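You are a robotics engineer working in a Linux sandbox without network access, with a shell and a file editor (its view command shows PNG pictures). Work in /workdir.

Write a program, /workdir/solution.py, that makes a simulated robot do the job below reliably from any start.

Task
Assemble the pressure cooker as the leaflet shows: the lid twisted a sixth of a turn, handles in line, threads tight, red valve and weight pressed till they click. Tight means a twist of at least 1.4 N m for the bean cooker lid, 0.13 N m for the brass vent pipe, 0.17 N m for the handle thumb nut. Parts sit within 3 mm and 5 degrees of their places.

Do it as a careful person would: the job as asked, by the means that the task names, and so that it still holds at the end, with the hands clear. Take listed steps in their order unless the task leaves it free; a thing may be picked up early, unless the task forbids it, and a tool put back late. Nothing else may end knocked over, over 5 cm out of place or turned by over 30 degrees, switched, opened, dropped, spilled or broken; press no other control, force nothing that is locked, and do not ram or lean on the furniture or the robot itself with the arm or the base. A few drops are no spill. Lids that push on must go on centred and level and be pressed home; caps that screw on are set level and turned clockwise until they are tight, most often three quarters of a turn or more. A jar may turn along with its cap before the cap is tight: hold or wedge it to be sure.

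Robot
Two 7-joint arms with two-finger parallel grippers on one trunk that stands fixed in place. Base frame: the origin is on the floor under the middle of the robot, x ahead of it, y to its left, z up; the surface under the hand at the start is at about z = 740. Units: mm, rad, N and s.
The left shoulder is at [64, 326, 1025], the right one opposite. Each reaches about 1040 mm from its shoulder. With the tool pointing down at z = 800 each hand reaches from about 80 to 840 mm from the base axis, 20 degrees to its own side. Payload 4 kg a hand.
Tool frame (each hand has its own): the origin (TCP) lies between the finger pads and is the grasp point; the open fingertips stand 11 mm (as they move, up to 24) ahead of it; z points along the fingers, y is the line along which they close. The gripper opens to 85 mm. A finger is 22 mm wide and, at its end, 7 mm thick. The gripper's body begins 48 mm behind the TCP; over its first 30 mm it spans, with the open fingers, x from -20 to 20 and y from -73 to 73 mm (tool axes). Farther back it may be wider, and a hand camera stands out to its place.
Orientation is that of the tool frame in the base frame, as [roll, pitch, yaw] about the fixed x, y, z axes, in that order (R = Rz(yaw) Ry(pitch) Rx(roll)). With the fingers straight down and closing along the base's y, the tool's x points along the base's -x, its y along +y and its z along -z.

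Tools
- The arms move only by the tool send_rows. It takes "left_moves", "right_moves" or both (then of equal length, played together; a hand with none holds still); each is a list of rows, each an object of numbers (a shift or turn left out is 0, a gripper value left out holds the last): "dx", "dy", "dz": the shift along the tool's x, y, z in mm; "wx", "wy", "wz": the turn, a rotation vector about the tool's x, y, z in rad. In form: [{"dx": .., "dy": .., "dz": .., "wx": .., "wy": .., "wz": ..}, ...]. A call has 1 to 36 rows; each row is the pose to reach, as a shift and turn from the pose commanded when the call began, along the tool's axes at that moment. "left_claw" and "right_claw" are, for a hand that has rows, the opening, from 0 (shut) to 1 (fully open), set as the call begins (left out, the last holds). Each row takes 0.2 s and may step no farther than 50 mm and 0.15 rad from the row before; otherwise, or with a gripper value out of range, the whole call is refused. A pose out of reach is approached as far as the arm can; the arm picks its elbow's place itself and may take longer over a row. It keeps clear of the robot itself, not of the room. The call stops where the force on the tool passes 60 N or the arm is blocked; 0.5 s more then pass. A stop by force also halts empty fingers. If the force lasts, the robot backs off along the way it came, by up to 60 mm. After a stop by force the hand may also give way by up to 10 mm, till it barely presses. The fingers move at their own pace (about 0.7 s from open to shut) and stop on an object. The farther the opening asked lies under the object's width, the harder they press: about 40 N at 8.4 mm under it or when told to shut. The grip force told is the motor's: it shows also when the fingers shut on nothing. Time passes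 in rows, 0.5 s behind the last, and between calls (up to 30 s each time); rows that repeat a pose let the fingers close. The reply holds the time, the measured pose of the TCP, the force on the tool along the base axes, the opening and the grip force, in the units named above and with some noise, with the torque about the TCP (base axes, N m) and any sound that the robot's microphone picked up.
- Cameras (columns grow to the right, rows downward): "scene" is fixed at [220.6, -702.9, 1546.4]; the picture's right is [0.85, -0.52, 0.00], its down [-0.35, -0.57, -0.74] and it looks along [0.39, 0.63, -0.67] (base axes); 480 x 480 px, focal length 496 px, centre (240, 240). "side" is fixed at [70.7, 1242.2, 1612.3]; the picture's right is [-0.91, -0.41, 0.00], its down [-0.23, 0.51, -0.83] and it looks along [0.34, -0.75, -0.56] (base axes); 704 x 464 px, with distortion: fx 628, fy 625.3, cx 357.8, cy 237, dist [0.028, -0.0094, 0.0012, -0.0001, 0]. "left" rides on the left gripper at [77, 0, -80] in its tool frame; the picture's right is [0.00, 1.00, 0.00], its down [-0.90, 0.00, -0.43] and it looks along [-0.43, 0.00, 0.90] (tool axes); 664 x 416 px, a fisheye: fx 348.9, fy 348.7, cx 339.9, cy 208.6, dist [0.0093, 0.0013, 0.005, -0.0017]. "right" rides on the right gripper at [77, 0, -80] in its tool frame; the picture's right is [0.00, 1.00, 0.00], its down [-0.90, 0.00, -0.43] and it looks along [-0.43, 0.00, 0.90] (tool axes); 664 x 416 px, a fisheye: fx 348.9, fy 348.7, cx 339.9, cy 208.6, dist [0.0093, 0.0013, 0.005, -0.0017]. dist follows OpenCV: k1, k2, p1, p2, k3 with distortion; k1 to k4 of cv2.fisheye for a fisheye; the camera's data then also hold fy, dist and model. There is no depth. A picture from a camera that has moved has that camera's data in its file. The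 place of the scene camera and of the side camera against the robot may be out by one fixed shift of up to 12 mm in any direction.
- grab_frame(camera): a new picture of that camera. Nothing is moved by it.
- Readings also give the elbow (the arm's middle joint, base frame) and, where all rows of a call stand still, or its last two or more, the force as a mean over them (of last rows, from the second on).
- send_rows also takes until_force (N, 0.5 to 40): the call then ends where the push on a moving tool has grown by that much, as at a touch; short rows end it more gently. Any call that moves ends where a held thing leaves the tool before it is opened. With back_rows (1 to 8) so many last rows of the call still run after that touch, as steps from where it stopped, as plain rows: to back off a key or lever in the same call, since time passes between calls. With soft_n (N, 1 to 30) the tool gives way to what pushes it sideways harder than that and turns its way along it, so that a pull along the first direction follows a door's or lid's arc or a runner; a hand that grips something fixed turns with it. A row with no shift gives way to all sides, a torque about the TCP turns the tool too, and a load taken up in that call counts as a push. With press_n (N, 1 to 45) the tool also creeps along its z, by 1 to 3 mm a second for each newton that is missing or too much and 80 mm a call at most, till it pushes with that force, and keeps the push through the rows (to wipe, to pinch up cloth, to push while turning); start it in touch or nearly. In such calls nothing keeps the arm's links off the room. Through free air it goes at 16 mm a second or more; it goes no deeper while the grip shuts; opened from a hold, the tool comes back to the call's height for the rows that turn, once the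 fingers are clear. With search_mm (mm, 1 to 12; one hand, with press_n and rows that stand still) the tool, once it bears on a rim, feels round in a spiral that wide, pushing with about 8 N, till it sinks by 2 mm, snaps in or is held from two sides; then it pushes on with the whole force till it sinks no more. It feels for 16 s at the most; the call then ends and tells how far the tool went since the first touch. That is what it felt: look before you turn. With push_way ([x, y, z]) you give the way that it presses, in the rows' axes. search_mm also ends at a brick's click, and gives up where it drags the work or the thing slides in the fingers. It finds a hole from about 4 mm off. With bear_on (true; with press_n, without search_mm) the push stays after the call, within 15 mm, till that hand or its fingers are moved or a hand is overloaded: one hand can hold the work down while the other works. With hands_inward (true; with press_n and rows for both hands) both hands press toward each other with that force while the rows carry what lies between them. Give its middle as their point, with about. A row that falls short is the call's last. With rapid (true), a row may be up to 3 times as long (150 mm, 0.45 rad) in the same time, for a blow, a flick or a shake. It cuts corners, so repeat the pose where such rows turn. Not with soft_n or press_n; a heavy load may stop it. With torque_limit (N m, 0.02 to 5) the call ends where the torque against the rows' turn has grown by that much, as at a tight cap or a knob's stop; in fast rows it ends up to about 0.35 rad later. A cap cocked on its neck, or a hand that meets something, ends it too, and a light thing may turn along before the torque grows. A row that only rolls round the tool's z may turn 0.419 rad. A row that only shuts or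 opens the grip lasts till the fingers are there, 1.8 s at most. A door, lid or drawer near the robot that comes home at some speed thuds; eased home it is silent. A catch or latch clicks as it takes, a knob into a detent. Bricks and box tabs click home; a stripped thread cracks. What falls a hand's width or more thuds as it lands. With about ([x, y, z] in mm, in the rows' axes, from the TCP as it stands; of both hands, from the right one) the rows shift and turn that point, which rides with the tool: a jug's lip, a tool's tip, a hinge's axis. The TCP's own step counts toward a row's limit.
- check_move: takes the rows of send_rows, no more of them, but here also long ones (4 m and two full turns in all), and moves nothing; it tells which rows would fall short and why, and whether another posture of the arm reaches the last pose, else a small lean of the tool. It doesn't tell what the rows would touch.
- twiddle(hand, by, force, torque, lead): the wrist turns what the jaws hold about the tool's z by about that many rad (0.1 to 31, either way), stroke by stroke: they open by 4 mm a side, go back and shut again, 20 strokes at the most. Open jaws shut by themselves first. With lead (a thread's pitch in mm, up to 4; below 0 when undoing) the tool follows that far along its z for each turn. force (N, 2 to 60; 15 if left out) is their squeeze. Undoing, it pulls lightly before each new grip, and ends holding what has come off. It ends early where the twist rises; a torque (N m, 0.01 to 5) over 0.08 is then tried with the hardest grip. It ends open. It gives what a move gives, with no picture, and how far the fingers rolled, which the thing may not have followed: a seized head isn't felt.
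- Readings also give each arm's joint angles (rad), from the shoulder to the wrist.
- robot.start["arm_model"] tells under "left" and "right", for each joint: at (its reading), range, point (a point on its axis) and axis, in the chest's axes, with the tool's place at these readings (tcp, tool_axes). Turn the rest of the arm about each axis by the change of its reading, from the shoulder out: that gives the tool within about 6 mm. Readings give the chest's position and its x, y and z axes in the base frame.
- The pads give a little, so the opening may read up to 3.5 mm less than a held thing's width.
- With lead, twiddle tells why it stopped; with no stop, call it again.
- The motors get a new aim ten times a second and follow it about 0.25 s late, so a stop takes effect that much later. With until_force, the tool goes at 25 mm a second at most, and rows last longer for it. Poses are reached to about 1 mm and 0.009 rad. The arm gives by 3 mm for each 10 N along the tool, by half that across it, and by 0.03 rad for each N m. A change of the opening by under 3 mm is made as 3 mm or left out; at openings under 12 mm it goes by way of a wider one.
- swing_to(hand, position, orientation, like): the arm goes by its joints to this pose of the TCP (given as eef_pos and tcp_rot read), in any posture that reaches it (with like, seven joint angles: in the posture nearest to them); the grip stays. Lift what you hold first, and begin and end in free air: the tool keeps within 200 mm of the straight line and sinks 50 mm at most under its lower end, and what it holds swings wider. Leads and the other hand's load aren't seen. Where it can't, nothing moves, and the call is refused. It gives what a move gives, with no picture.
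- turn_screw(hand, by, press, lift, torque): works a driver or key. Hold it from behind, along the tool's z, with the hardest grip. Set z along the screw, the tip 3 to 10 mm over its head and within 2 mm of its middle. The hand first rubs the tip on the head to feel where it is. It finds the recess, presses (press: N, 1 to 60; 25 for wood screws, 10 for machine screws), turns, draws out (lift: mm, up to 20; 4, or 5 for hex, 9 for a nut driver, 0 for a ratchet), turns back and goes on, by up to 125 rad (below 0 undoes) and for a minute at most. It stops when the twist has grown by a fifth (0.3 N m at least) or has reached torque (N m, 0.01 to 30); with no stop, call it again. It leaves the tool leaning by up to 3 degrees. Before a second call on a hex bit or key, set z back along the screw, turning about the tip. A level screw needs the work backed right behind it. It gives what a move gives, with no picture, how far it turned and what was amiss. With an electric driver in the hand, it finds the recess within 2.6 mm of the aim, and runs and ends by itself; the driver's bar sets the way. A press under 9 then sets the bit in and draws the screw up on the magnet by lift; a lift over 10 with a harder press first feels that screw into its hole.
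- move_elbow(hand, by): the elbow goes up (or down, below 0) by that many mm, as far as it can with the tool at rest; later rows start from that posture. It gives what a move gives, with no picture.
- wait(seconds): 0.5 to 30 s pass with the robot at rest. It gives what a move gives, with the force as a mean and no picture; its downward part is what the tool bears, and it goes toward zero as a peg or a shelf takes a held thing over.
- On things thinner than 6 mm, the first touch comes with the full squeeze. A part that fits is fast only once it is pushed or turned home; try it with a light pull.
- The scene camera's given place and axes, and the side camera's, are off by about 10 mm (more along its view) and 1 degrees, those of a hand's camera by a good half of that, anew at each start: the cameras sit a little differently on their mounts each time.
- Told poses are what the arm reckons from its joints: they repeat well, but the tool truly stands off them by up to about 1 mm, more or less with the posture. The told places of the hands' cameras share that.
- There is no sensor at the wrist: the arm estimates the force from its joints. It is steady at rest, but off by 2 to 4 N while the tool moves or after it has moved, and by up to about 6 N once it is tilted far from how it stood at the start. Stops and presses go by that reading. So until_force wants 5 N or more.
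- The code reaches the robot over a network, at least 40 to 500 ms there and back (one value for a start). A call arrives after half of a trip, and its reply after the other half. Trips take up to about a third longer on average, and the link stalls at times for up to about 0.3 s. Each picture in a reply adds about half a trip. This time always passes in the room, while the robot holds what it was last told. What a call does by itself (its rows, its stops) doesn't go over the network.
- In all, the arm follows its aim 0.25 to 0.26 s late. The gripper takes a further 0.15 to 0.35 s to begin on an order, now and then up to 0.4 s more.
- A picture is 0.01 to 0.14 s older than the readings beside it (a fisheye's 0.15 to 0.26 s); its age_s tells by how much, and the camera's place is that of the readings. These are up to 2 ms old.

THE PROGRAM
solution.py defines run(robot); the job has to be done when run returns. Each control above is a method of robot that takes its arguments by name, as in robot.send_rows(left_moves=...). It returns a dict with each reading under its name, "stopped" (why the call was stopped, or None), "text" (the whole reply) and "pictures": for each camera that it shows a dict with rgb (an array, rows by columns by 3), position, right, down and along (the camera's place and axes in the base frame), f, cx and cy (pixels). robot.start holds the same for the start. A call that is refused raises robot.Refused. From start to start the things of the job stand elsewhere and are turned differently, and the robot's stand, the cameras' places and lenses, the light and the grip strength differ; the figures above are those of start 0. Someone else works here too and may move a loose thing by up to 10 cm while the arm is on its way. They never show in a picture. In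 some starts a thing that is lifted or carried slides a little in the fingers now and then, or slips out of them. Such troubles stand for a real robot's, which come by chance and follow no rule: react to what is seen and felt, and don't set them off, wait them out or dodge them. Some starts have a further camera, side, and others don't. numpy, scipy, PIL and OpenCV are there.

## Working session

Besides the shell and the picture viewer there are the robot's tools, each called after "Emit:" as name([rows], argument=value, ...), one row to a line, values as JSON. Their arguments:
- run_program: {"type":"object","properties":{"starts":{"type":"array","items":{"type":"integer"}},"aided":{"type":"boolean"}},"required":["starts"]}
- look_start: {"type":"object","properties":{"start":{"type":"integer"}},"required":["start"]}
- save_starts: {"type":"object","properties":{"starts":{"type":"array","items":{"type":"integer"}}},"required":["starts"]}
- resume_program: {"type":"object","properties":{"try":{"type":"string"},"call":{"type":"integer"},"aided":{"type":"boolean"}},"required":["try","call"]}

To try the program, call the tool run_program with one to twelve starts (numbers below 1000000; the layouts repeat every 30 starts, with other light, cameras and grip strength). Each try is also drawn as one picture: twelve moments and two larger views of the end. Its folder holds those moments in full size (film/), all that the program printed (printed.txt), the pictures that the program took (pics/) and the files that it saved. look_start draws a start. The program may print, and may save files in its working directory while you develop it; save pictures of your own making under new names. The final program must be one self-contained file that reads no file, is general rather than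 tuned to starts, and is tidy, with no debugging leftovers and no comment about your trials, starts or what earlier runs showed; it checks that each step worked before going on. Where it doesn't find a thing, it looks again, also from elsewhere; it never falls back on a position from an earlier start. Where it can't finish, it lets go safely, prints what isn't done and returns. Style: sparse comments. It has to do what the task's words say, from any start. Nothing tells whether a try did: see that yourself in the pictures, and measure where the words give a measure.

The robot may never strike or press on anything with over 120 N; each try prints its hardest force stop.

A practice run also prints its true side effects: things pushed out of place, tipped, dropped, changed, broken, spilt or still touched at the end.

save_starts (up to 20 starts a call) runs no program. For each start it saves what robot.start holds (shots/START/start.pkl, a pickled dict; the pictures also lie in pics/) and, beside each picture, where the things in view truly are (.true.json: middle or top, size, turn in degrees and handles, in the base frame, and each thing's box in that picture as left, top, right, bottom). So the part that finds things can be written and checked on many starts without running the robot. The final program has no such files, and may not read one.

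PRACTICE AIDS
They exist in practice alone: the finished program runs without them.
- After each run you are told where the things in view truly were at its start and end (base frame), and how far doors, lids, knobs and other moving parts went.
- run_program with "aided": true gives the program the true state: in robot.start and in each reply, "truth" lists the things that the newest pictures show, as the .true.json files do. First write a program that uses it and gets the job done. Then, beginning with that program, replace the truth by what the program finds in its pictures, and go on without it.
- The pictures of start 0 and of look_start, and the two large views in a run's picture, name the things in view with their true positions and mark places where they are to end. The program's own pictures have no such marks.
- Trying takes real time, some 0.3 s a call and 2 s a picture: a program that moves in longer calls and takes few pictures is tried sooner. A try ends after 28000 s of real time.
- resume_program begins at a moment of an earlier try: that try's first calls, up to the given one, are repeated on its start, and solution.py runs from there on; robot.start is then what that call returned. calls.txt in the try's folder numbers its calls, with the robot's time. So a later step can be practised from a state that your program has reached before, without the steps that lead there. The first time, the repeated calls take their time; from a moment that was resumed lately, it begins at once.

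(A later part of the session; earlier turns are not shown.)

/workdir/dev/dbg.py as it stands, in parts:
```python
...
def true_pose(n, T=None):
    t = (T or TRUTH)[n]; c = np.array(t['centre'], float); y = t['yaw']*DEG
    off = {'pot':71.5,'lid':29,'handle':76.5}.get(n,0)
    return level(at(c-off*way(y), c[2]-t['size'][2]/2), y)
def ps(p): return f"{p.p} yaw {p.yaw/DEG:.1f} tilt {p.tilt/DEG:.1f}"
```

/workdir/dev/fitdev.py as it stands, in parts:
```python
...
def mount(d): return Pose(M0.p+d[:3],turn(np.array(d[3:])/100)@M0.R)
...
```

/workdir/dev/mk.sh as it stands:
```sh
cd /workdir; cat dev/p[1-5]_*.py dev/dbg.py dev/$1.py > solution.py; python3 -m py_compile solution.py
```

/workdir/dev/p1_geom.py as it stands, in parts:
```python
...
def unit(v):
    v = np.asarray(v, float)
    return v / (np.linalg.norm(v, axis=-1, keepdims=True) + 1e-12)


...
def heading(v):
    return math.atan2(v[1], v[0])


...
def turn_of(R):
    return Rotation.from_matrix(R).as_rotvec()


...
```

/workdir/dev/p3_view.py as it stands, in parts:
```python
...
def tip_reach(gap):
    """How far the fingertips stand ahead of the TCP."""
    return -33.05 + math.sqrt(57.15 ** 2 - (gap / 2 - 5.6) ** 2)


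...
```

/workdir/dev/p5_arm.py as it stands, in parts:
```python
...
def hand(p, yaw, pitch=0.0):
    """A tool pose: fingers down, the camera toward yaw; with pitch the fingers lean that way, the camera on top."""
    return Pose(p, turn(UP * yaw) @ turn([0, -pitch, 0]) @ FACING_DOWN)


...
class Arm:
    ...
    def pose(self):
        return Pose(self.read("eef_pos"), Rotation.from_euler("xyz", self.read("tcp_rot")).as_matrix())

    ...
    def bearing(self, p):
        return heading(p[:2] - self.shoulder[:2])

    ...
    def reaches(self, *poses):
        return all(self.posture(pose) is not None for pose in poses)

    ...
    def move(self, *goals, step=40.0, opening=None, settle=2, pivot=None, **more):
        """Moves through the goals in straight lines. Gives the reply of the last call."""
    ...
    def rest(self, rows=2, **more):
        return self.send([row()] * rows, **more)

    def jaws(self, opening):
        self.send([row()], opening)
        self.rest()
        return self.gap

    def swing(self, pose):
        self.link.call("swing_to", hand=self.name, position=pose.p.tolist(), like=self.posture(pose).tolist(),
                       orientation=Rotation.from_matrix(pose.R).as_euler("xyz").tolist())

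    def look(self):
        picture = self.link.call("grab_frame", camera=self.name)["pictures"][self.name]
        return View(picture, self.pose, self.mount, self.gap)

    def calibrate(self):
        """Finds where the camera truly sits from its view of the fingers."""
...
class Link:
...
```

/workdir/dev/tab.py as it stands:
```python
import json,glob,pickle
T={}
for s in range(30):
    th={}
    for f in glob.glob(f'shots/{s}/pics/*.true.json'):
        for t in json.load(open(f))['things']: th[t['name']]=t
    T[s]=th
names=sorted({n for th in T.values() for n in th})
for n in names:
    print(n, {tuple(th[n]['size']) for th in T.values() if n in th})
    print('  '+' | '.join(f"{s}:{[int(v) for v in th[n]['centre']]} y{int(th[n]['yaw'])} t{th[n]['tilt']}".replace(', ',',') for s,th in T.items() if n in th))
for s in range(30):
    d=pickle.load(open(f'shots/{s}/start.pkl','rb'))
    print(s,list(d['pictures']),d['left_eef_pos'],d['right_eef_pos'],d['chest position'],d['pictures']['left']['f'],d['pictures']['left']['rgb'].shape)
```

```bash
cd /workdir; cat dev/p3_view.py dev/p4_models.py
```

```text
# ---------------------------------------------------------------- the gripper and its camera

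PAD_HALF, PAD_THICK, PAD_LONG = 11.0, 6.95, 37.7


def tip_reach(gap):
    """How far the fingertips stand ahead of the TCP."""
    return -33.05 + math.sqrt(57.15 ** 2 - (gap / 2 - 5.6) ** 2)


@functools.lru_cache(64)
def finger_shape(gap, edges=False):
    shape, tip = Shape(1.0), tip_reach(gap)
    pad = rounded(tip - PAD_LONG, tip, -PAD_HALF, PAD_HALF, 0, 5.35)
    for s in (-1, 1):
        def ys(a, b):
            return sorted([s * (gap / 2 + a), s * (gap / 2 + b)])
        shape.loft([[(x, y, z) for z, x in pad] for y in ys(0.35, PAD_THICK)], edges=edges)
        shape.box((-8, 8), ys(PAD_THICK, 16), (tip - 45, tip - 7), edges=False)
        shape.box((-20, 20), ys(0, 48), (tip - 90, tip - PAD_LONG - 3), edges=False)
    shape.rows = [row for row in shape.rows if row[2] > tip - PAD_LONG + 4]
    return shape


class View:
    """A hand camera's picture; the camera's pose has x to the right, y down and z ahead."""

    def __init__(self, picture, tool, mount, gap):
        self.rgb = cv2.GaussianBlur(picture["rgb"].astype(np.float32), (0, 0), 0.6)
        self.focus = np.array([picture["f"], picture.get("fy", picture["f"])])
        self.centre = np.array([picture["cx"], picture["cy"]])
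        self.dist = np.r_[np.asarray(picture["dist"])[3::-1], 1.0]
        self.tool, self.camera, self.gap = tool, tool @ mount, gap
        self.eye, self.fingers, self.fields = self.camera.p, finger_shape(gap), {}

    def project(self, points):
        q = (np.asarray(points, float) - self.eye) @ self.camera.R
        r = np.hypot(q[..., 0], q[..., 1]) + 1e-9
        angle = np.arctan2(r, q[..., 2])
        bent = angle * np.polyval(self.dist, np.minimum(angle, 1.4) ** 2)
        return q[..., :2] * (bent / r)[..., None] * self.focus + self.centre

    def ray(self, pixels):
        q = (np.asarray(pixels, float) - self.centre) / self.focus
        angle = bent = np.hypot(q[..., 0], q[..., 1]) + 1e-9
        for _ in range(4):
            angle = bent / np.polyval(self.dist, angle ** 2)
        return np.concatenate([q * (np.sin(angle) / bent)[..., None], np.cos(angle)[..., None]], -1) @ self.camera.R.T

    def within(self, pixels, margin=4):
        return ((pixels > margin) & (pixels < np.array(self.rgb.shape[1::-1]) - 1 - margin)).all(-1)

    def shows(self, points, grow=0.8):
        points, back = np.atleast_2d(points), self.tool.inv
        return self.within(self.project(points)) & ~self.fingers.hides(back(self.eye), back(points), grow)

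    def sample(self, pixels, image=None):
        grid = np.asarray(pixels, np.float32)
        return cv2.remap(self.rgb if image is None else image, grid[..., 0], grid[..., 1], cv2.INTER_LINEAR,
                         borderMode=cv2.BORDER_REPLICATE)

    def steps(self, points, along, span):
        """The strongest colour steps across edges: their distances in mm, strengths, and the mm's direction."""
        across = unit(np.cross(points - self.eye, along))
        pixels = self.project(points)
        tangent = unit(self.project(points + along * 0.1) - pixels)
        normal = np.c_[-tangent[:, 1], tangent[:, 0]]
        scale = ((self.project(points + across * 0.1) - pixels) * normal).sum(1) * 10
        s = np.arange(-span - 1.5, span + 1.51, 0.5)
        line = pixels[:, None] + normal[:, None] * s[:, None]
        colours = sum(self.sample(line + tangent[:, None] * t) for t in (-0.9, 0, 0.9)) / 3
        g = np.linalg.norm(colours[:, 3:] - colours[:, :-3], axis=2)
        g /= 12 + 0.05 * (colours[:, 3:] + colours[:, :-3]).mean(2)
        a, b, c = g[:, :-2], g[:, 1:-1], g[:, 2:]
        peak = np.where((b > a) & (b >= c), b * b / (1 + b * b), 0)
        place = (s[2:-3] + 0.25) + 0.25 * np.clip((a - c) / np.minimum(a - 2 * b + c, -1e-9), -1, 1)
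        best = np.argsort(-peak, 1)[:, :4]
        return np.take_along_axis(place, best, 1), np.take_along_axis(peak, best, 1), across * scale[:, None]

    def field(self, blur):
        """Edge strength and doubled edge direction at each pixel."""
        if blur not in self.fields:
            self.fields[blur] = edge_field(self.rgb, blur)
        return self.fields[blur]

    def response(self, points, along, blur):
        pixels = self.project(points)
        x, y = np.moveaxis(unit(self.project(points + along * 0.1) - pixels), -1, 0)
        field = self.sample(pixels, self.field(blur))
        return (field[..., 0] * (x * x - y * y) + field[..., 1] * 2 * x * y) * self.within(pixels, 1)


def edge_field(rgb, blur):
    soft = cv2.GaussianBlur(rgb, (0, 0), blur)
    gy, gx = np.gradient(soft, axis=(0, 1))
    field = np.dstack([(gy * gy - gx * gx).sum(2), -2 * (gx * gy).sum(2)])
    floor = ((9 + 0.075 * soft.mean(2)) / (0.8 + blur)) ** 2
    return (field / (floor + np.linalg.norm(field, axis=2))[..., None]).astype(np.float32)


# ---------------------------------------------------------------- matching shapes to pictures

FREE = (8, 8, 8, 0.3, 0.3, 0.3)
FLAT = (8, 8, 0.7, 1e-4, 1e-4, 0.1)


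def seen_edges(shape, pose, view, others=(), own=False):
    points, along, length, rim = shape.edges(pose.inv(view.eye))
    points, along = pose(points), along @ pose.R.T
    sight = points - view.eye
    weight = length * np.linalg.norm(np.cross(along, sight), axis=1) / (sight ** 2).sum(1) * view.focus[0] / 3
    weight = np.minimum(weight, 2) * np.where(rim, 1, 0 if own else 0.7)
    keep = (view.within(view.project(points)) if own else view.shows(points)) & (weight > 0)
    for other, place in others:
        keep[keep] = ~other.hides(place.inv(view.eye), place.inv(points[keep]), -0.4)
    return points[keep], along[keep], weight[keep]


def pull(places, strengths, moved, width):
    """Each sample's soft choice among its steps: the distance left in pixels, and how well it is met."""
    left = places - moved[:, None]
    w = strengths * np.exp(-0.5 * (left / width) ** 2)
    sharp = w * w + 1e-12
    return (sharp * left).sum(1) / sharp.sum(1), w.max(1)


def fit(shape, pose, views, slack=FLAT, spans=(6, 3, 2), others=(), frame=None):
    """Moves a shape onto the edges in the views. Gives its pose and the share of its edges that are met.

    slack says how far it may shift and turn along the frame's axes. With no shape, the fingers are matched.
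    """
    frame = np.kron(np.eye(2), np.eye(3) if frame is None else frame)
    stiff = frame @ np.diag(np.array(slack, float) ** -2) @ frame.T
    start, score = pose, 0.0
    for span in spans:
        found = []
        for view in views:
            points, along, weight = seen_edges(shape or finger_shape(view.gap, True), pose, view, others, not shape)
            if len(points) > 3:
                places, strengths, across = view.steps(points, along, span)
                found.append((places, strengths, np.c_[across, np.cross(points - pose.p, across)], weight))
        if sum(len(f[0]) for f in found) < 12:
            return pose, 0.0
        places, strengths, J, weight = map(np.concatenate, zip(*found))
        gone, step = np.r_[pose.p - start.p, turn_of(pose.R @ start.R.T)], np.zeros(6)
        for width in np.geomspace(span * 0.6, max(0.6, span * 0.2), 7):
            left, met = pull(places, strengths, J @ step, width)
            Jw = J.T * (met * weight)
            step += np.linalg.solve(Jw @ J + stiff, Jw @ left - stiff @ (gone + step))
        pose = (pose + step[:3]).turned(step[3:])
        score = np.average(pull(places, strengths, J @ step, 0.8)[1], weights=weight)
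    return pose, float(score)


def grid(*ranges):
    return np.array(list(itertools.product(*(np.arange(-int(r / s), int(r / s) + 1) * s for r, s in ranges))), float)


def scan(shape, pose, views, shifts, blur=1.5, others=(), most=90):
    """The edge response of a shape at each of many shifts."""
    total, count = np.zeros(len(shifts)), 1e-9
    for view in views:
        points, along, weight = seen_edges(shape or finger_shape(view.gap, True), pose, view, others, not shape)
        if len(points) > 3:
            pick = np.searchsorted(np.cumsum(weight), (np.arange(most) + 0.5) / most * weight.sum())
            total += view.response(points[pick] + shifts[:, None], along[pick], blur).mean(1) * weight.sum()
            count += weight.sum()
    return total / count


# ---------------------------------------------------------------- the things (mm, origin in the middle of the foot)

POT_TOP, POT_LEDGE, POT_RADIUS = 123.0, 117.0, 102.0
BOSS_TOP, STUD_X, PIN_X, SOCKET_X, PLATE_TOP = 42.0, 75.0, 135.0, -55.0, 37.0


def slab(outline, zs):
    return [[(x, y, z) for x, y in outline] for z in zs]


def pot_shape():
    shape = Shape(4.0).circle(POT_RADIUS, POT_TOP).circle(86.8, POT_LEDGE + 0.3)
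    shape.loft(slab(rounded(113, 245, -14, 14, 4, 9), (85, 102)), paint="black")
    return shape.round([(86, 0), (86, 105)], count=20, edges=False)


def lid_shape():
    shape = Shape(2.0).circle(106.6, 17.3)
    shape.round([(105, 0), (105, 17), (80, 24), (50, 29.5), (10, 32.5)], count=24, edges=False)
    shape.round([(14, 30), (14, BOSS_TOP)], count=32).round([(3.6, BOSS_TOP), (3.6, 55)], paint="brass")
    shape.round([(10.5, 26), (10.5, 40)], SOCKET_X).circle(5, 40, SOCKET_X)
    shape.box((52, 165), (-10.8, 10.8), (PLATE_TOP - 3, PLATE_TOP))
    return shape.round([(2.9, PLATE_TOP), (2.9, 66)], STUD_X).round([(2.9, PLATE_TOP), (2.9, 49)], PIN_X)


SHAPES = {
    "pot": pot_shape(),
    "lid": lid_shape(),
    "ring": Shape(4.0).circle(98, 10).circle(88, 10),
    "board": Shape(4.0).box((-140, 140), (-35, 35), (0, 10), paint="wood"),
    "handle": Shape(2.0).loft(slab(rounded(-17, 170, -14.9, 14.9, 7, 10), (0, 18)), paint="black")
                        .circle(3.5, 18).circle(3.5, 18, PIN_X - STUD_X),
    "nut": Shape().round([(12.1, 0), (12.1, 12)], count=32).circle(3, 12).circle(3, 0, facing=-UP),
    "valve": Shape().round([(3, 0), (4.5, 2), (4.5, 8)], paint="red")
                    .round([(9, 8), (9, 18), (7.5, 20)], count=28, paint="red"),
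    "washer": Shape().round([(11.4, 0), (11.4, 3)], count=32, paint="orange").circle(4.5, 3).circle(4.5, 0, facing=-UP),
    "pipe": Shape().round([(9.5, 0), (9.5, 14)], count=6, paint="brass")
                   .round([(3.75, 14), (3.75, 33.5), (2, 36)], paint="brass").circle(4, 0, facing=-UP),
    "weight": Shape().round([(13.5, 0), (13.5, 13.7)], count=36).circle(4.4, 0, facing=-UP)
                     .round([(15.8, 13.7), (15.8, 27.7), (10.5, 32)], count=36, paint="black"),
}
```

```bash
cd /workdir; cat dev/p5_arm.py dev/dbg.py dev/fitdev.py dev/view.py
```

```text
# ---------------------------------------------------------------- the arms

FACING_DOWN = np.diag([1.0, -1.0, -1.0])
ROW_KEYS = ("dx", "dy", "dz", "wx", "wy", "wz")


class Trouble(Exception):
    """A step did not work out."""


def hand(p, yaw, pitch=0.0):
    """A tool pose: fingers down, the camera toward yaw; with pitch the fingers lean that way, the camera on top."""
    return Pose(p, turn(UP * yaw) @ turn([0, -pitch, 0]) @ FACING_DOWN)


def row(shift=(0, 0, 0), vector=(0, 0, 0)):
    return dict(zip(ROW_KEYS, map(float, np.r_[shift, vector])))


class Arm:
    def __init__(self, link, name):
        self.link, self.name, self.side = link, name, 1 if name == "left" else -1
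        start = link.robot.start
        model, chest = start["arm_model"][name], np.array(start["chest position"])
        self.zero, self.limits = np.array(model["at"]), np.array(model["range"])
        self.points, self.axes = np.array(model["point"]) + chest, unit(model["axis"])
        self.tip = Pose(np.array(model["tcp"]) + chest, Rotation.from_matrix(np.transpose(model["tool_axes"])).as_matrix())
        self.shoulder = at(self.points[0], self.points[1, 2])
        picture = start["pictures"][name]
        axes = Rotation.from_matrix(np.transpose([picture[k] for k in ("right", "down", "along")])).as_matrix()
        self.mount = self.pose.inv @ Pose(picture["position"], axes)

    def read(self, key):
        return np.array(self.link.readings[f"{self.name}_{key}"], float)

    @property
    def pose(self):
        return Pose(self.read("eef_pos"), Rotation.from_euler("xyz", self.read("tcp_rot")).as_matrix())

    @property
    def gap(self):
        return float(np.clip(self.read("finger_gap"), 0, 86))

    @property
    def force(self):
        return self.read("ft_force")

    def bearing(self, p):
        return heading(p[:2] - self.shoulder[:2])

    def span(self, p):
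        return norm(p[:2] - self.shoulder[:2])

    def forward(self, joints):
        place, points, axes = Pose(), [], []
        for point, axis, R in zip(self.points, self.axes, turn(self.axes * (joints - self.zero)[:, None])):
            points.append(place(point))
            axes.append(place.R @ axis)
            place = place @ Pose(point - R @ point, R)
        return place @ self.tip, np.array(points), np.array(axes)

    def posture(self, pose):
        """Joint angles for a pose with the elbow on top, or None where the arm would be near a limit."""
        wrist = pose([0, 0, -309.5])
        reach, bearing = norm(wrist - self.shoulder), self.bearing(wrist)
        if not 270 < reach < 727:
            return None
        upper, fore = 420.8, 314.3
        elbow = math.acos((reach ** 2 - upper ** 2 - fore ** 2) / (2 * upper * fore))
        lean = math.atan2(self.span(wrist), wrist[2] - self.shoulder[2])
        lean -= math.atan2(fore * math.sin(elbow), upper + fore * math.cos(elbow))
        forearm = turn(UP * bearing) @ turn([0, lean + elbow, 0])
        a, b, c = Rotation.from_matrix(forearm.T @ pose.R @ turn(UP * math.pi)).as_euler("ZYZ")
        if not 0.3 < b < 1.98 or abs(a) > 2.2 or abs(c) > 2.7:
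            return None
        return np.array([-self.side * bearing, lean, 0, elbow, self.side * a, b, self.side * c])

    def reaches(self, *poses):
        return all(self.posture(pose) is not None for pose in poses)

    def send(self, rows, opening=None, **more):
        more[self.name + "_moves"] = rows
        if opening is not None:
            more[self.name + "_claw"] = float(np.clip(opening / 85, 0, 1))
        return self.link.call("send_rows", **more)

    def split(self, pose):
        """A pose's lean from straight down, and its yaw from the arm's bearing."""
        lean = turn_onto(-UP, pose.axis)
        return turn_of(lean), wrap(heading(lean.T @ pose.R[:, 0]) - self.bearing(pose.p))

    def route(self, start, goal, step, pivot=None):
        (lean0, yaw0), (lean1, yaw1) = self.split(start), self.split(goal)
        yaw0, yaw1 = yaw0 + self.bearing(start.p), yaw1 + self.bearing(goal.p)
        pivot = np.zeros(3) if pivot is None else pivot
        swing = abs(yaw1 - yaw0) + norm(lean1 - lean0)
        count = max(1, math.ceil(max((norm(goal.p - start.p) + swing * norm(pivot)) / step, swing / 0.13)))
        poses = []
        for s in np.arange(1, count + 1) / count:
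            R = turn(lean0 + s * (lean1 - lean0)) @ hand(UP, yaw0 + s * (yaw1 - yaw0)).R
            poses.append(Pose(start(pivot) + s * (goal(pivot) - start(pivot)) - R @ pivot, R))
        return poses

    def move(self, *goals, step=40.0, opening=None, settle=2, pivot=None, **more):
        """Moves through the goals in straight lines. Gives the reply of the last call."""
        poses, start = [], self.pose
        for goal in goals:
            poses += self.route(start, goal, step, pivot)
            start = goal
        while True:
            back = self.pose.inv
            rows = [row((back @ pose).p, turn_of((back @ pose).R)) for pose in poses[:18]]
            poses = poses[18:]
            reply = self.send(rows + rows[-1:] * (2 if poses else settle), opening, **more)
            if reply["stopped"] or not poses:
                return reply

    def rest(self, rows=2, **more):
        return self.send([row()] * rows, **more)

    def jaws(self, opening):
        self.send([row()], opening)
        self.rest()
        return self.gap

    def swing(self, pose):
        self.link.call("swing_to", hand=self.name, position=pose.p.tolist(), like=self.posture(pose).tolist(),
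                       orientation=Rotation.from_matrix(pose.R).as_euler("xyz").tolist())

    def look(self):
        picture = self.link.call("grab_frame", camera=self.name)["pictures"][self.name]
        return View(picture, self.pose, self.mount, self.gap)

    def calibrate(self):
        """Finds where the camera truly sits from its view of the fingers."""
        views = []
        for opening in (42, 85):
            self.jaws(opening)
            views.append(self.look())
        tool = self.pose
        shifts = grid((14, 1), (14, 1), (24, 2)) @ views[0].camera.R.T
        guess = tool + shifts[np.argmax(scan(None, tool, views, shifts, most=50))]
        found, score = fit(None, guess, views, (10, 10, 10, 0.01, 0.01, 0.01), (6, 4, 2.5, 2, 2))
        if score > 0.4:
            self.mount = found.inv @ tool @ self.mount
        return score > 0.4


class Link:
    def __init__(self, robot):
        self.robot, self.readings = robot, dict(robot.start)

    def call(self, name, **arguments):
        try:
            reply = getattr(self.robot, name)(**arguments)
        except self.robot.Refused as refusal:
            raise Trouble(f"{name} was refused: {refusal}") from None
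        self.readings.update(reply)
        return reply


import pickle as _pk, os as _os
np.set_printoptions(precision=1, suppress=True, linewidth=170)
TRUTH = {}
_N = [0]
NAMES = {'bean cooker pot':'pot','bean cooker lid':'lid','cooker sealing ring':'ring','valve board':'board','cooker lid handle':'handle','handle thumb nut':'nut','red safety valve':'valve','valve washer':'washer','brass vent pipe':'pipe','valve weight':'weight','pressure cooker leaflet':'leaflet'}
def _note(rep):
    for t in rep.get('truth') or []: TRUTH[NAMES.get(t['name'],t['name'])] = t
_call = Link.call
def _logged(self, name, **a):
    if not TRUTH: _note(self.robot.start)
    rep = _call(self, name, **a); _N[0] += 1; _note(rep)
    if name != 'grab_frame':
        h = a.get('hand') or ('left' if 'left_moves' in a else 'right')
        extra = {k: (round(v,2) if isinstance(v,float) else v) for k, v in a.items() if not k.endswith('moves') and k not in ('hand','position','orientation','like')}
        known = ('clock','left_','right_','chest','left joints','right joints')
        text = ' | '.join(l for l in rep.get('text','').split('\n') if not l.startswith(known))
        if h+'_eef_pos' in rep:
            print(f"  #{_N[0]} {rep['clock']} {name[:4]} {h[0]} {extra or ''} p{rep[h+'_eef_pos']} F{rep[h+'_ft_force']} M{rep[h+'_moment']} g{rep[h+'_finger_gap']}/{rep[h+'_grasp_force']} {text}".replace(', ',','))
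    return rep
Link.call = _logged
_look = Arm.look
def _saved(self):
    picture = self.link.call("grab_frame", camera=self.name)["pictures"][self.name]
    v = View(picture, self.pose, self.mount, self.gap); v.n = _N[0]
    _pk.dump(dict(picture, rgb=cv2.imencode('.jpg',picture['rgb'],[cv2.IMWRITE_JPEG_QUALITY,98,cv2.IMWRITE_JPEG_SAMPLING_FACTOR,cv2.IMWRITE_JPEG_SAMPLING_FACTOR_444])[1], pose=(self.pose.p, self.pose.R), mount=(self.mount.p, self.mount.R), gap=self.gap, truth=dict(TRUTH), hand=self.name), open(f'v{_N[0]:04d}.pkl', 'wb'))
    print(f'  #{_N[0]} look {self.name}')
    return v
Arm.look = _saved
def true_pose(n, T=None):
    t = (T or TRUTH)[n]; c = np.array(t['centre'], float); y = t['yaw']*DEG
    off = {'pot':71.5,'lid':29,'handle':76.5}.get(n,0)
    return level(at(c-off*way(y), c[2]-t['size'][2]/2), y)
def ps(p): return f"{p.p} yaw {p.yaw/DEG:.1f} tilt {p.tilt/DEG:.1f}"
exec(open('/workdir/dev/p1_geom.py').read()); exec(open('/workdir/dev/p2_shape.py').read())
import pickle,glob,sys
np.set_printoptions(precision=2,suppress=True,linewidth=170)
sys.path.insert(0,'/workdir/dev')
from view import load,sheet
import cam as CAM
exec(open('/workdir/dev/p3_view.py').read())
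M0=Pose([77,0,-80],Rotation.from_matrix(np.array([[0,1,0],[-0.9027,0,-0.4303],[-0.4303,0,0.9027]]).T).as_matrix())
def toolpose(p):
    if 'pose' in p: return Pose(*p['pose'])
    C=Pose(p['position'],Rotation.from_matrix(CAM.axes(p).T).as_matrix()); return C@M0.inv
def mount(d): return Pose(M0.p+d[:3],turn(np.array(d[3:])/100)@M0.R)
def draw(view,items,scale=3,crop=None,raw=None):
    im=np.clip(view.rgb,0,255).astype(np.uint8)[...,::-1]
    P=[]
    for shape,pose in items:
        p,t,l,rim=shape.edges(pose.inv(view.eye)); p=pose(p); P.append(view.project(p[view.shows(p,-0.3)]))
    P=np.concatenate(P)
    if crop is None: crop=np.r_[np.maximum(P.min(0)-12,0),P.max(0)+12].astype(int)
    if scale>20: scale=scale/max(crop[2]-crop[0],crop[3]-crop[1])
    im=im[crop[1]:crop[3],crop[0]:crop[2]]
    im=cv2.resize(im,None,fx=scale,fy=scale,interpolation=cv2.INTER_CUBIC)
    for u in P: cv2.circle(im,tuple(np.round(((u-crop[:2]+.5)*scale-.5)*8).astype(int)),7,(255,0,255),-1,cv2.LINE_AA,3)
    return im
def devfit(build,x,pics,spans=(10,6,4,2.5,2,2),prior=None,free=None,verbose=True):
    """build(x,k)->(mount,tool,[(shape,pose)]) ; sample order must not depend on x"""
    x=np.array(x,float); x0=x.copy(); free=np.arange(len(x)) if free is None else np.array(free)
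    prior=np.full(len(x),30.) if prior is None else np.array(prior,float)
    for span in spans:
        PL=[];ST=[];J=[];K=[]
        for k,pic in enumerate(pics):
            m,tl,items=build(x,k); v=View(pic,tl,m,pic.get('gap',85))
            alts=[]
            for i in free:
                y=x.copy();y[i]+=1e-3;alts.append(build(y,k))
            for n,(shape,pose) in enumerate(items):
                rows=np.asarray(shape.rows); p,t,l,rim=shape.edges(pose.inv(v.eye))
                if not len(p): continue
                idx=np.array([np.argmin(np.abs(rows[:,:3]-q).sum(1)) for q in p])
                P=pose(p); ok=v.shows(P,-0.3 if shape.spacing==1.0 and 'own' in pic else .8); P=P[ok];idx=idx[ok]
                if len(P)<3: continue
                pl,st,G=v.steps(P,t[ok]@pose.R.T,span)
                cols=[]
                for m2,tl2,it2 in alts:
                    s2,p2=it2[n]; r2=np.asarray(s2.rows)
                    if len(r2)!=len(rows): r2=rows
                    Q=(v.camera@(tl2@m2).inv)(p2(r2[idx,:3]))
                    cols.append(((Q-P)*G).sum(1)*1e3)
                PL.append(pl);ST.append(st);J.append(np.array(cols).T);K.append(np.full(len(P),k))
        PL,ST,J,K=map(np.concatenate,(PL,ST,J,K)); d=np.zeros(len(free))
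        for width in np.geomspace(span*.6,max(.6,span*.2),8):
            r,w=pull(PL,ST,J@d,width)
            H=(J*w[:,None]).T@J+np.diag(1/prior[free]**2)
            d+=np.linalg.solve(H,J.T@(w*r)-(x[free]+d-x0[free])/prior[free]**2)
        x[free]+=d
    r,w=pull(PL,ST,J@d,.7)
    if verbose: print('score %.2f rms %.2f'%(w.mean(),np.sqrt((w*r*r).sum()/w.sum())),'per view',np.array([w[K==k].mean() for k in range(len(pics)) if (K==k).any()]))
    return x
exec(open('/workdir/dev/p4_models.py').read()); exec(open('/workdir/dev/p5_arm.py').read())
def LV(f):
    p=load(f); v=View(p,Pose(*p['pose']),Pose(*p['mount']),p['gap']); v.truth=p.get('truth'); return v
import sys,pickle;sys.path.insert(0,'/workdir/dev')
from cam import *
def load(f):
    if f.endswith('.pkl'):
        p=pickle.load(open(f,'rb'))
        if p['rgb'].ndim<3: p['rgb']=cv2.imdecode(p['rgb'],1)
        return p
    import json
    p=json.load(open(f[:-4]+'.json')); p['rgb']=cv2.imread(f)[...,::-1].copy(); return p
def sheet(ims,cols):
    h=max(i.shape[0] for i in ims);w=max(i.shape[1] for i in ims)
    rows=(len(ims)+cols-1)//cols; S=np.zeros((rows*h,cols*w,3),np.uint8)
    for k,i in enumerate(ims): S[k//cols*h:k//cols*h+i.shape[0],k%cols*w:k%cols*w+i.shape[1]]=i
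    return S
if __name__=='__main__':
    out=sys.argv[1];cols=int(sys.argv[2]);sc=float(sys.argv[3]);ims=[]
    crop=None
    for f in sys.argv[4:]:
        if f.startswith('c='): crop=[int(v) for v in f[2:].split(',')] if f[2:] else None; continue
        im=load(f)['rgb'][...,::-1]
        if crop: im=im[crop[1]:crop[3],crop[0]:crop[2]]
        im=cv2.resize(im,None,fx=sc,fy=sc,interpolation=cv2.INTER_CUBIC if sc>1 else cv2.INTER_AREA)
        cv2.putText(im,f.split('/')[-1][:-4],(3,12),0,0.45,(0,255,255),1); ims.append(im)
    cv2.imwrite(out,sheet(ims,cols))
```

View /workdir/start0/pics/000_scene.png

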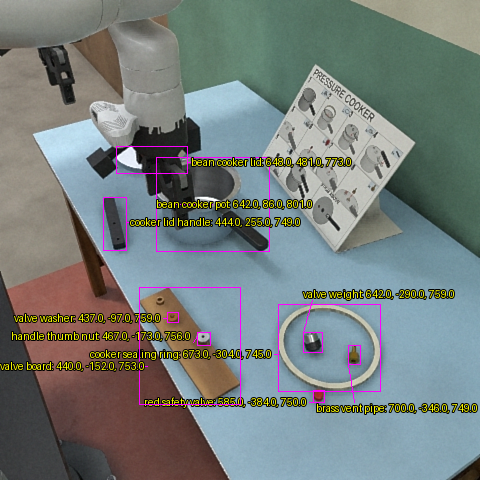

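```bash
cd /workdir; python3 dev/tab.py | head -80; ls v | tail -30; ls runs; cat shots/0/pics/*scene.true.json | head -c 3000
```

```text
bean cooker lid {(272.0, 214.0, 66.0)}
  0:[648,481,773] y-107 t0 | 1:[777,425,773] y40 t0 | 2:[691,318,773] y-116 t0 | 3:[738,416,773] y121 t0 | 4:[651,401,773] y27 t0 | 5:[671,408,773] y115 t0 | 6:[693,297,773] y156 t0 | 7:[615,388,773] y165 t0 | 8:[727,251,773] y4 t0 | 9:[705,511,773] y79 t0 | 10:[678,560,773] y14 t0 | 11:[723,208,773] y87 t0 | 12:[688,234,773] y109 t0 | 13:[729,351,773] y175 t0 | 14:[758,506,773] y-178 t0 | 15:[635,408,773] y114 t0 | 16:[789,418,773] y12 t0 | 17:[665,472,773] y20 t0 | 18:[722,290,773] y6 t0 | 19:[692,422,773] y130 t0 | 20:[658,378,773] y58 t0 | 21:[617,315,773] y102 t0 | 22:[714,279,773] y-66 t0 | 23:[711,362,773] y177 t0 | 24:[667,218,773] y-103 t0 | 25:[632,469,773] y116 t0 | 26:[660,352,773] y169 t0 | 27:[662,293,773] y-180 t0 | 28:[634,402,773] y96 t0 | 29:[629,320,773] y179 t0
bean cooker pot {(347.0, 204.0, 123.0)}
  0:[642,86,801] y-82 t0 | 1:[689,6,801] y-97 t0 | 2:[708,-99,801] y-99 t0 | 3:[745,-20,801] y-104 t0 | 4:[600,-32,801] y-90 t0 | 5:[651,-19,801] y-96 t0 | 6:[650,-82,801] y-90 t0 | 7:[621,5,801] y-93 t0 | 8:[738,-131,801] y-85 t0 | 9:[759,65,801] y-83 t0 | 10:[703,113,801] y-100 t0 | 11:[701,-138,801] y-85 t0 | 12:[650,-132,801] y-90 t0 | 13:[695,-35,801] y-93 t0 | 14:[721,109,801] y-83 t0 | 15:[626,9,801] y-93 t0 | 16:[650,-32,801] y-90 t0 | 17:[652,58,801] y-87 t0 | 18:[693,-136,801] y-84 t0 | 19:[707,14,801] y-97 t0 | 20:[652,-18,801] y-89 t0 | 21:[638,-69,801] y-78 t0 | 22:[650,-82,801] y-90 t0 | 23:[696,11,801] y-92 t0 | 24:[650,-132,801] y-90 t0 | 25:[657,59,801] y-108 t0 | 26:[612,-44,801] y-90 t0 | 27:[672,-84,801] y-86 t0 | 28:[641,3,801] y-89 t0 | 29:[613,-24,801] y-88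 t0
brass vent pipe {(19.0, 22.0, 36.0)}
  0:[700,-346,749] y47 t90 | 1:[700,-401,749] y3 t90 | 2:[857,-436,750] y179 t90 | 3:[694,-305,750] y-44 t90 | 4:[586,-402,749] y163 t90 | 5:[439,-269,759] y93 t90 | 6:[717,-321,749] y1 t90 | 7:[540,-347,748] y128 t106 | 8:[673,-491,751] y43 t85 | 9:[511,18,749] y-27 t90 | 10:[549,-291,759] y-64 t90 | 11:[580,-548,749] y-88 t90 | 12:[449,-426,749] y-105 t90 | 13:[454,-406,749] y94 t90 | 14:[511,59,749] y-10 t90 | 15:[409,-9,749] y41 t90 | 16:[717,-363,749] y108 t90 | 17:[434,-256,759] y179 t90 | 18:[452,-298,752] y176 t80 | 19:[760,-301,749] y69 t90 | 20:[450,-413,759] y-87 t90 | 21:[473,-490,749] y175 t90 | 22:[777,-186,749] y5 t90 | 23:[637,-391,749] y49 t90 | 24:[639,-512,750] y43 t92 | 25:[759,-201,749] y28 t90 | 26:[612,-273,759] y102 t90 | 27:[706,-410,749] y-25 t90 | 28:[736,-304,749] y-54 t90 | 29:[400,-238,749] y-25 t90
cooker lid handle {(187.0, 30.0, 18.0)}
  0:[444,255,749] y78 t0 | 1:[505,169,749] y98 t0 | 2:[483,74,749] y-79 t0 | 3:[542,103,749] y-76 t0 | 4:[424,100,749] y-85 t0 | 5:[432,84,749] y-99 t0 | 6:[481,98,749] y-82 t0 | 7:[426,226,749] y-87 t0 | 8:[554,3,749] y-110 t0 | 9:[587,231,749] y-99 t0 | 10:[520,257,749] y77 t0 | 11:[513,-27,749] y105 t0 | 12:[500,134,749] y95 t0 | 13:[524,179,749] y-104 t0 | 14:[535,220,749] y-99 t0 | 15:[441,235,749] y-95 t0 | 16:[540,302,749] y130 t0 | 17:[484,283,749] y177 t0 | 18:[523,132,749] y-103 t0 | 19:[488,107,749] y-85 t0 | 20:[472,19,749] y-74 t0 | 21:[436,142,749] y-88 t0 | 22:[480,121,749] y-81 t0 | 23:[516,131,749] y-97 t0 | 24:[479,52,749] y-95 t0 | 25:[427,217,749] y-89 t0 | 26:[439,172,749] y-102 t0 | 27:[508,58,749] y-94 t0 | 28:[443,227,749] y-62 t0 | 29:[443,142,749] y93 t0
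cooker sealing ring {(196.0, 196.0, 10.0)}
  0:[673,-304,745] y55 t0 | 1:[686,-366,745] y-81 t0 | 2:[780,-418,745] y-9 t0 | 3:[733,-373,745] y-75 t0 | 4:[707,-404,745] y-65 t0 | 5:[826,-387,745] y-123 t0 | 6:[696,-433,745] y-77 t0 | 7:[642,-308,745] y-88 t0 | 8:[744,-478,745] y-91 t0 | 9:[775,-251,745] y-84 t0 | 10:[707,-344,745] y-146 t0 | 11:[750,-581,745] y79 t0 | 12:[764,-524,745] y0 t0 | 13:[696,-374,745] y-101 t0 | 14:[812,-334,745] y-70 t0 | 15:[678,-291,745] y-88 t0 | 16:[775,-358,745] y168 t0 | 17:[821,-324,745] y71 t0 | 18:[814,-526,745] y16 t0 | 19:[719,-416,745] y-174 t0 | 20:[654,-430,745] y-95 t0 | 21:[700,-444,745] y39 t0 | 22:[755,-422,745] y-104 t0 | 23:[673,-378,745] y98 t0 | 24:[702,-467,745] y7 t0 | 25:[678,-289,745] y-79 t0 | 26:[633,-357,745] y-99 t0 | 27:[720,-430,745] y-79 t0 | 28:[662,-308,745] y-89 t0 | 29:[741,-351,745] y-84 t0
handle thumb nut {(25.0, 24.0, 12.0)}
  0:[467,-173,756] y-87 t0 | 1:[471,-318,756] y161 t0 | 2:[472,-417,752] y-22 t37 | 3:[658,-408,753] y12 t43 | 4:[411,-102,746] y-78 t0 | 5:[602,-382,746] y97 t0 | 6:[593,-452,752] y134 t37 | 7:[418,-344,751] y5 t26 | 8:[745,-382,756] y-79 t0 | 9:[782,-355,752] y66 t41 | 10:[464,-169,746] y159 t0 | 11:[547,-477,746] y-165 t0 | 12:[625,-605,746] y14 t0 | 13:[844,-392,746] y26 t0 | 14:[516,-20,756] y-65 t0 | 15:[545,-277,746] y148 t0 | 16:[723,-267,752] y-113 t36 | 17:[505,104,746] y-111 t0 | 18:[495,-57,746] y-32 t0 | 19:[798,-255,746] y-38 t0 | 20:[712,-355,756] y32 t0 | 21:[570,-342,746] y-37 t0 | 22:[596,-512,746] y0 t0 | 23:[606,-209,746] y16 t0 | 24:[838,-358,746] y133 t0 | 25:[535,-283,746] y-129 t0 | 26:[430,-33,746] y156 t0 | 27:[528,-477,746] y-131 t0 | 28:[553,-381,746] y-29 t0 | 29:[605,-304,746] y-86 t0
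red safety valve {(18.0, 18.0, 20.0)}
  0:[585,-384,750] y62 t0 | 1:[639,-381,750] y-104 t0 | 2:[448,-221,750] y-9 t0 | 3:[740,-357,750] y92 t0 | 4:[736,-146,750] y-131 t0 | 5:[494,-446,750] y27 t0 | 6:[794,-151,750] y52 t0 | 7:[464,-25,750] y119 t0 | 8:[519,-182,750] y155 t0 | 9:[693,-293,760] y166 t0 | 10:[463,-338,750] y92 t0 | 11:[741,-382,750] y148 t0 | 12:[451,-351,750] y-156 t0 | 13:[620,-244,750] y-140 t180 | 14:[634,-149,750] y-122 t0 | 15:[402,-333,750] y75 t0 | 16:[603,182,750] y132 t0 | 17:[431,137,750] y49 t0 | 18:[570,-380,750] y-22 t0 | 19:[492,-181,760] y-72 t0 | 20:[444,-122,750] y83 t0 | 21:[619,-306,750] y-86 t0 | 22:[510,-44,750] y-72 t0 | 23:[444,157,750] y-37 t0 | 24:[668,-416,750] y25 t0 | 25:[735,-272,750] y-173 t0 | 26:[689,-357,750] y-153 t180 | 27:[448,-8,750] y76 t0 | 28:[410,-191,750] y163 t0 | 29:[677,-470,750] y-135 t0
valve board {(280.0, 70.0, 26.0)}
  0:[440,-152,753] y-87 t0 | 1:[494,-189,753] y-87 t0 | 2:[515,-300,753] y-90 t0 | 3:[547,-172,753] y-88 t0 | 4:[455,-275,753] y-93 t0 | 5:[459,-239,753] y-82 t0 | 6:[498,-304,753] y-91 t0 | 7:[465,-200,753] y-90 t0 | 8:[544,-378,753] y-88 t0 | 9:[562,-165,753] y-89 t0 | 10:[515,-150,753] y-90 t0 | 11:[529,-293,753] y-91 t0 | 12:[515,-350,753] y-90 t0 | 13:[523,-206,753] y-91 t0 | 14:[550,-139,753] y-90 t0 | 15:[465,-200,753] y-90 t0 | 16:[511,-266,753] y-88 t0 | 17:[444,-160,753] y-87 t0 | 18:[497,-322,753] y-88 t0 | 19:[513,-176,753] y-92 t0 | 20:[448,-345,753] y-95 t0 | 21:[450,-341,753] y-85 t0 | 22:[513,-264,753] y-90 t0 | 23:[503,-147,753] y-91 t0 | 24:[493,-336,753] y-88 t0 | 25:[447,-189,753] y-85 t0 | 26:[450,-274,753] y-89 t0 | 27:[492,-284,753] y-89 t0 | 28:[465,-200,753] y-90 t0 | 29:[465,-250,753] y-90 t0
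valve washer {(23.0, 23.0, 3.0)}
  0:[437,-97,759] y-87 t0 | 1:[490,-134,759] y-87 t0 | 2:[515,-245,759] y-90 t0 | 3:[545,-117,759] y-88 t0 | 4:[459,-220,759] y-93 t0 | 5:[451,-184,759] y-82 t0 | 6:[499,-249,759] y-91 t0 | 7:[465,-145,759] y-90 t0 | 8:[542,-323,759] y-88 t0 | 9:[561,-110,759] y-89 t0 | 10:[515,-95,759] y-90 t0 | 11:[529,-238,759] y-91 t0 | 12:[515,-295,759] y-90 t0 | 13:[524,-151,759] y-91 t0 | 14:[550,-84,759] y-90 t0 | 15:[465,-145,759] y-90 t0 | 16:[509,-211,759] y-88 t0 | 17:[441,-105,759] y-87 t0 | 18:[495,-267,759] y-88 t0 | 19:[514,-121,759] y-92 t0 | 20:[453,-290,759] y-95 t0 | 21:[445,-286,759] y-85 t0 | 22:[513,-209,759] y-90 t0 | 23:[504,-92,759] y-91 t0 | 24:[491,-281,759] y-88 t0 | 25:[442,-134,759] y-85 t0 | 26:[449,-219,759] y-89 t0 | 27:[491,-229,759] y-89 t0 | 28:[465,-145,759] y-90 t0 | 29:[465,-195,759] y-90 t0
valve weight {(32.0, 32.0, 32.0)}
  0:[642,-290,759] y2 t134 | 1:[627,-491,756] y156 t0 | 2:[472,-138,756] y-40 t0 | 3:[573,-445,756] y112 t0 | 4:[401,-39,756] y-8 t0 | 5:[863,-230,759] y12 t134 | 6:[591,-317,756] y-136 t180 | 7:[696,-383,766] y-62 t0 | 8:[536,-514,766] y-47 t0 | 9:[549,-268,766] y23 t0 | 10:[693,-364,755] y-161 t83 | 11:[793,-377,756] y-48 t0 | 12:[707,-358,756] y151 t0 | 13:[743,-296,766] y-177 t0 | 14:[567,-249,766] y-59 t0 | 15:[522,-389,755] y-30 t83 | 16:[602,-240,756] y-74 t0 | 17:[532,-223,756] y-25 t0 | 18:[779,-555,756] y146 t0 | 19:[459,-95,756] y-172 t0 | 20:[540,-372,756] y-82 t0 | 21:[411,-27,756] y-64 t0 | 22:[745,-267,756] y110 t180 | 23:[483,-307,756] y-79 t0 | 24:[628,-356,756] y-43 t0 | 25:[629,-312,756] y-76 t0 | 26:[561,-414,766] y-122 t0 | 27:[766,-463,756] y16 t0 | 28:[606,-263,756] y-5 t0 | 29:[528,-243,756] y-140 t0
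0 ['scene', 'right', 'left', 'side'] [397.0, 232.8, 1121.3] [431.2, -159.8, 1094.5] [-0.0, -0.1, 1024.9] 348.9 (416, 664, 3)
1 ['scene', 'right', 'left', 'side'] [444.7, 116.2, 1118.6] [484.8, -245.9, 1039.6] [0.0, -0.1, 1025.0] 348.9 (416, 664, 3)
2 ['scene', 'right', 'left', 'side'] [435.2, 148.8, 1126.3] [430.9, -160.9, 1132.8] [-0.0, 0.0, 1024.7] 348.9 (416, 664, 3)
3 ['scene', 'right', 'left', 'side'] [511.6, 183.5, 1042.6] [482.6, -249.7, 1046.7] [0.1, 0.0, 1024.9] 348.9 (416, 664, 3)
4 ['scene', 'right', 'left', 'side'] [412.5, 202.0, 1085.4] [424.3, -178.6, 1122.5] [0.0, -0.2, 1024.8] 348.9 (416, 664, 3)
5 ['scene', 'right', 'left', 'side'] [446.6, 107.3, 1109.0] [512.9, -278.5, 1035.3] [0.2, 0.1, 1024.9] 348.9 (416, 664, 3)
6 ['scene', 'right', 'left', 'side'] [426.4, 171.5, 1071.9] [419.2, -188.5, 1112.2] [0.1, -0.2, 1024.9] 348.9 (416, 664, 3)
7 ['scene', 'right', 'left', 'side'] [418.9, 189.0, 1121.7] [445.5, -113.7, 1084.4] [0.1, -0.0, 1024.8] 348.9 (416, 664, 3)
8 ['scene', 'right', 'left', 'side'] [370.9, 63.7, 1134.8] [473.1, -267.3, 1030.9] [0.1, 0.0, 1024.9] 348.9 (416, 664, 3)
9 ['scene', 'right', 'left', 'side'] [383.8, 252.9, 1122.3] [512.5, -181.7, 1040.7] [0.2, 0.1, 1024.8] 348.9 (416, 664, 3)
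10 ['scene', 'right', 'left', 'side'] [497.3, 289.7, 1079.5] [517.5, -166.6, 1028.2] [0.2, 0.0, 1024.9] 348.9 (416, 664, 3)
11 ['scene', 'right', 'left', 'side'] [371.1, 62.0, 1134.4] [428.2, -335.5, 1061.2] [0.1, 0.0, 1024.9] 348.9 (416, 664, 3)
12 ['scene', 'right', 'left', 'side'] [435.0, 147.8, 1116.3] [407.7, -212.6, 1091.6] [0.0, -0.1, 1024.8] 348.9 (416, 664, 3)
13 ['scene', 'right', 'left', 'side'] [510.9, 185.3, 1044.5] [424.8, -176.1, 1113.8] [-0.1, -0.1, 1024.9] 348.9 (416, 664, 3)
14 ['scene', 'right', 'left', 'side'] [498.5, 351.6, 1083.1] [436.5, -143.7, 1119.0] [0.0, -0.0, 1024.9] 348.9 (416, 664, 3)
15 ['scene', 'right', 'left', 'side'] [509.4, 189.6, 1030.1] [440.4, -133.2, 1129.0] [-0.0, -0.1, 1025.0] 348.9 (416, 664, 3)
16 ['scene', 'right', 'left', 'side'] [462.2, 285.7, 1033.2] [453.6, -75.8, 1073.4] [0.1, 0.1, 1024.8] 348.9 (416, 664, 3)
17 ['scene', 'right', 'left', 'side'] [393.3, 238.4, 1126.1] [453.7, -72.8, 1074.5] [-0.1, -0.0, 1024.8] 348.9 (416, 664, 3)
18 ['scene', 'right', 'left', 'side'] [452.8, 81.8, 1035.8] [454.6, -298.2, 1108.1] [0.1, 0.1, 1024.9] 348.9 (416, 664, 3)
19 ['scene', 'right', 'left', 'side'] [485.3, 244.3, 1060.4] [438.0, -140.2, 1110.9] [-0.2, 0.1, 1024.9] 348.9 (416, 664, 3)
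20 ['scene', 'right', 'left', 'side'] [486.9, 241.6, 1048.2] [471.5, -270.2, 1095.2] [0.1, 0.0, 1024.8] 348.9 (416, 664, 3)
21 ['scene', 'right', 'left', 'side'] [436.0, 145.6, 1049.4] [515.8, -170.2, 1036.3] [0.0, -0.1, 1024.9] 348.9 (416, 664, 3)
22 ['scene', 'right', 'left', 'side'] [423.6, 178.8, 1092.5] [434.2, -151.1, 1049.9] [0.1, -0.0, 1024.8] 348.9 (416, 664, 3)
23 ['scene', 'right', 'left', 'side'] [397.8, 230.7, 1125.3] [368.0, -81.4, 1132.5] [0.1, 0.1, 1024.8] 348.9 (416, 664, 3)
24 ['scene', 'right', 'left', 'side'] [365.6, 87.5, 1134.5] [382.9, -255.4, 1118.8] [-0.1, 0.0, 1024.8] 348.9 (416, 664, 3)
25 ['scene', 'right', 'left', 'side'] [403.8, 219.1, 1110.8] [431.7, -159.9, 1068.3] [-0.0, 0.1, 1024.8] 348.9 (416, 664, 3)
26 ['scene', 'right', 'left', 'side'] [438.7, 137.4, 1100.9] [502.0, -209.1, 1046.3] [0.1, 0.3, 1024.8] 348.9 (416, 664, 3)
27 ['scene', 'right', 'left', 'side'] [426.9, 171.4, 1068.9] [428.7, -168.0, 1095.0] [-0.1, -0.0, 1025.0] 348.9 (416, 664, 3)
28 ['scene', 'right', 'left', 'side'] [418.8, 190.8, 1106.0] [443.7, -118.8, 1074.6] [0.1, -0.0, 1024.8] 348.9 (416, 664, 3)
29 ['scene', 'right', 'left', 'side'] [446.6, 112.7, 1054.9] [425.7, -175.4, 1110.5] [0.1, 0.1, 1024.8] 348.9 (416, 664, 3)
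1.png
2.png
3.png
4.png
5.png
a.png
b.png
c.png
leaf0.png
leaf1.png
leaf2.png
leaf3.png
leaf4.png
leaf5.png
leaf6.png
002_start1
004_start0
005_start0
007_start0
007_start1
007_start4
007_start7
008_start0
008_start1
008_start4
008_start7
{"time_s": 0.0, "things": [{"name": "bean cooker pot", "centre": [642.0, 86.0, 801.0], "size": [347.0, 204.0, 123.0], "yaw": -82.0, "tilt": 0, "foot_top_z": [740.0, 863.0], "box": [156, 157, 269, 251]}, {"name": "cooker sealing ring", "centre": [673.0, -304.0, 745.0], "size": [196.0, 196.0, 10.0], "yaw": 55.0, "tilt": 0, "foot_top_z": [740.0, 750.0], "box": [278, 304, 380, 391]}, {"name": "cooker lid handle", "centre": [444.0, 255.0, 749.0], "size": [187.0, 30.0, 18.0], "yaw": 78.0, "tilt": 0, "foot_top_z": [740.0, 758.0], "box": [103, 197, 126, 250]}, {"name": "valve washer", "centre": [437.0, -97.0, 759.0], "size": [23.0, 23.0, 3.0], "yaw": -87.0, "tilt": 0, "foot_top_z": [758.0, 761.0], "box": [167, 312, 178, 322]}, {"name": "bean cooker lid", "centre": [648.0, 481.0, 773.0], "size": [272.0, 214.0, 66.0], "yaw": -107.0, "tilt": 0, "foot_top_z": [740.0, 806.0], "box": [116, 146, 187, 173]}, {"name": "handle thumb nut", "centre": [467.0, -173.0, 756.0], "size": [25.0, 24.0, 12.0], "yaw": -87.0, "tilt": 0, "foot_top_z": [750.0, 762.0], "box": [197, 332, 210, 345]}, {"name": "red safety valve", "centre": [585.0, -384.0, 750.0], "size": [18.0, 18.0, 20.0], "yaw": 62.0, "tilt": 0, "foot_top_z": [740.0, 760.0], "box": [313, 390, 324, 402]}, {"name": "brass vent pipe", "centre": [700.0, -346.0, 749.0], "size": [19.0, 22.0, 36.0], "yaw": 47.0, "tilt": 90, "foot_top_z": [740.0, 759.0], "box": [348, 345, 360, 364]}, {"name": "valve weight", "centre": [642.0, -290.0, 759.0], "size": [32.0, 32.0, 32.0], "yaw": 2.0, "tilt": 134, "foot_top_z": [734.0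, 785.0], "box": [303, 332, 322, 352]}, {"name": "valve board", "centre": [440.0, -152.0, 753.0], "size": [280.0, 70.0, 26.0], "yaw": -87.0, "tilt": 0, "foot_top_z": [740.0, 766.0], "box": [139, 287, 240, 404]}]}
```

```bash
cd /workdir; cat > dev/e4.py <<'EOF'


def run(robot):
    link = Link(robot)
    L, R = Arm(link, 'left'), Arm(link, 'right')
    for a in (L, R):
        p = np.array([450, a.side*420, 1080.])
        a.swing(hand(p, a.bearing(p)))
        m = a.mount
        print(a.calibrate(), a.mount.p - m.p, turn_of(a.mount.R @ m.R.T)*100)
    # look at the other gripper
    L.move(hand([450, 150, 1000], 0), opening=40)
    R.swing(hand([450, -250, 930], 80*DEG, 70*DEG)) if R.reaches(hand([450, -250, 930], 80*DEG, 70*DEG)) else print('no reach')
    R.look()
    L.move(hand([450, 150, 1000], -90*DEG), opening=85)
    R.look()
    L.move(hand([450, 150, 1000], -90*DEG), opening=15)
    R.look()
    R.move(hand([450, -420, 1000], 0))
    L.move(hand([450, 420, 1000], 0))
    R.move(hand([560, -520, 790], 0), opening=20)
    R.rest()
    R.move(hand([560, -520, 755], 0), step=3, until_force=6, settle=0)
    R.rest(3)
    print(tip_reach(R.gap), R.pose.p[2]-tip_reach(R.gap))
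    R.move(hand([560, -520, 1000], 0))
    pot = true_pose('pot')
    print(ps(pot))
    d = unit(at(L.shoulder - pot.p, 0))
    g = pot.p + d*94 + UP*112
    yaw = heading(d) + math.pi/2
    print(L.reaches(hand(g, yaw)), L.reaches(hand(g, yaw+math.pi)))
    if not L.reaches(hand(g, yaw)): yaw += math.pi
    L.move(hand(at(g, 980), yaw), opening=50)
    L.look()
    L.move(hand(g, yaw), step=20)
    L.jaws(0)
    L.look()
    L.move(hand(g + [-100, 0, 0], yaw), step=12)
    L.look()
    print(ps(true_pose('pot')))
    L.jaws(50)
    L.move(L.pose + UP*120)
    L.look()
    print(ps(true_pose('pot')))
EOF
sh dev/mk.sh e4
```

```text
(no output)
```

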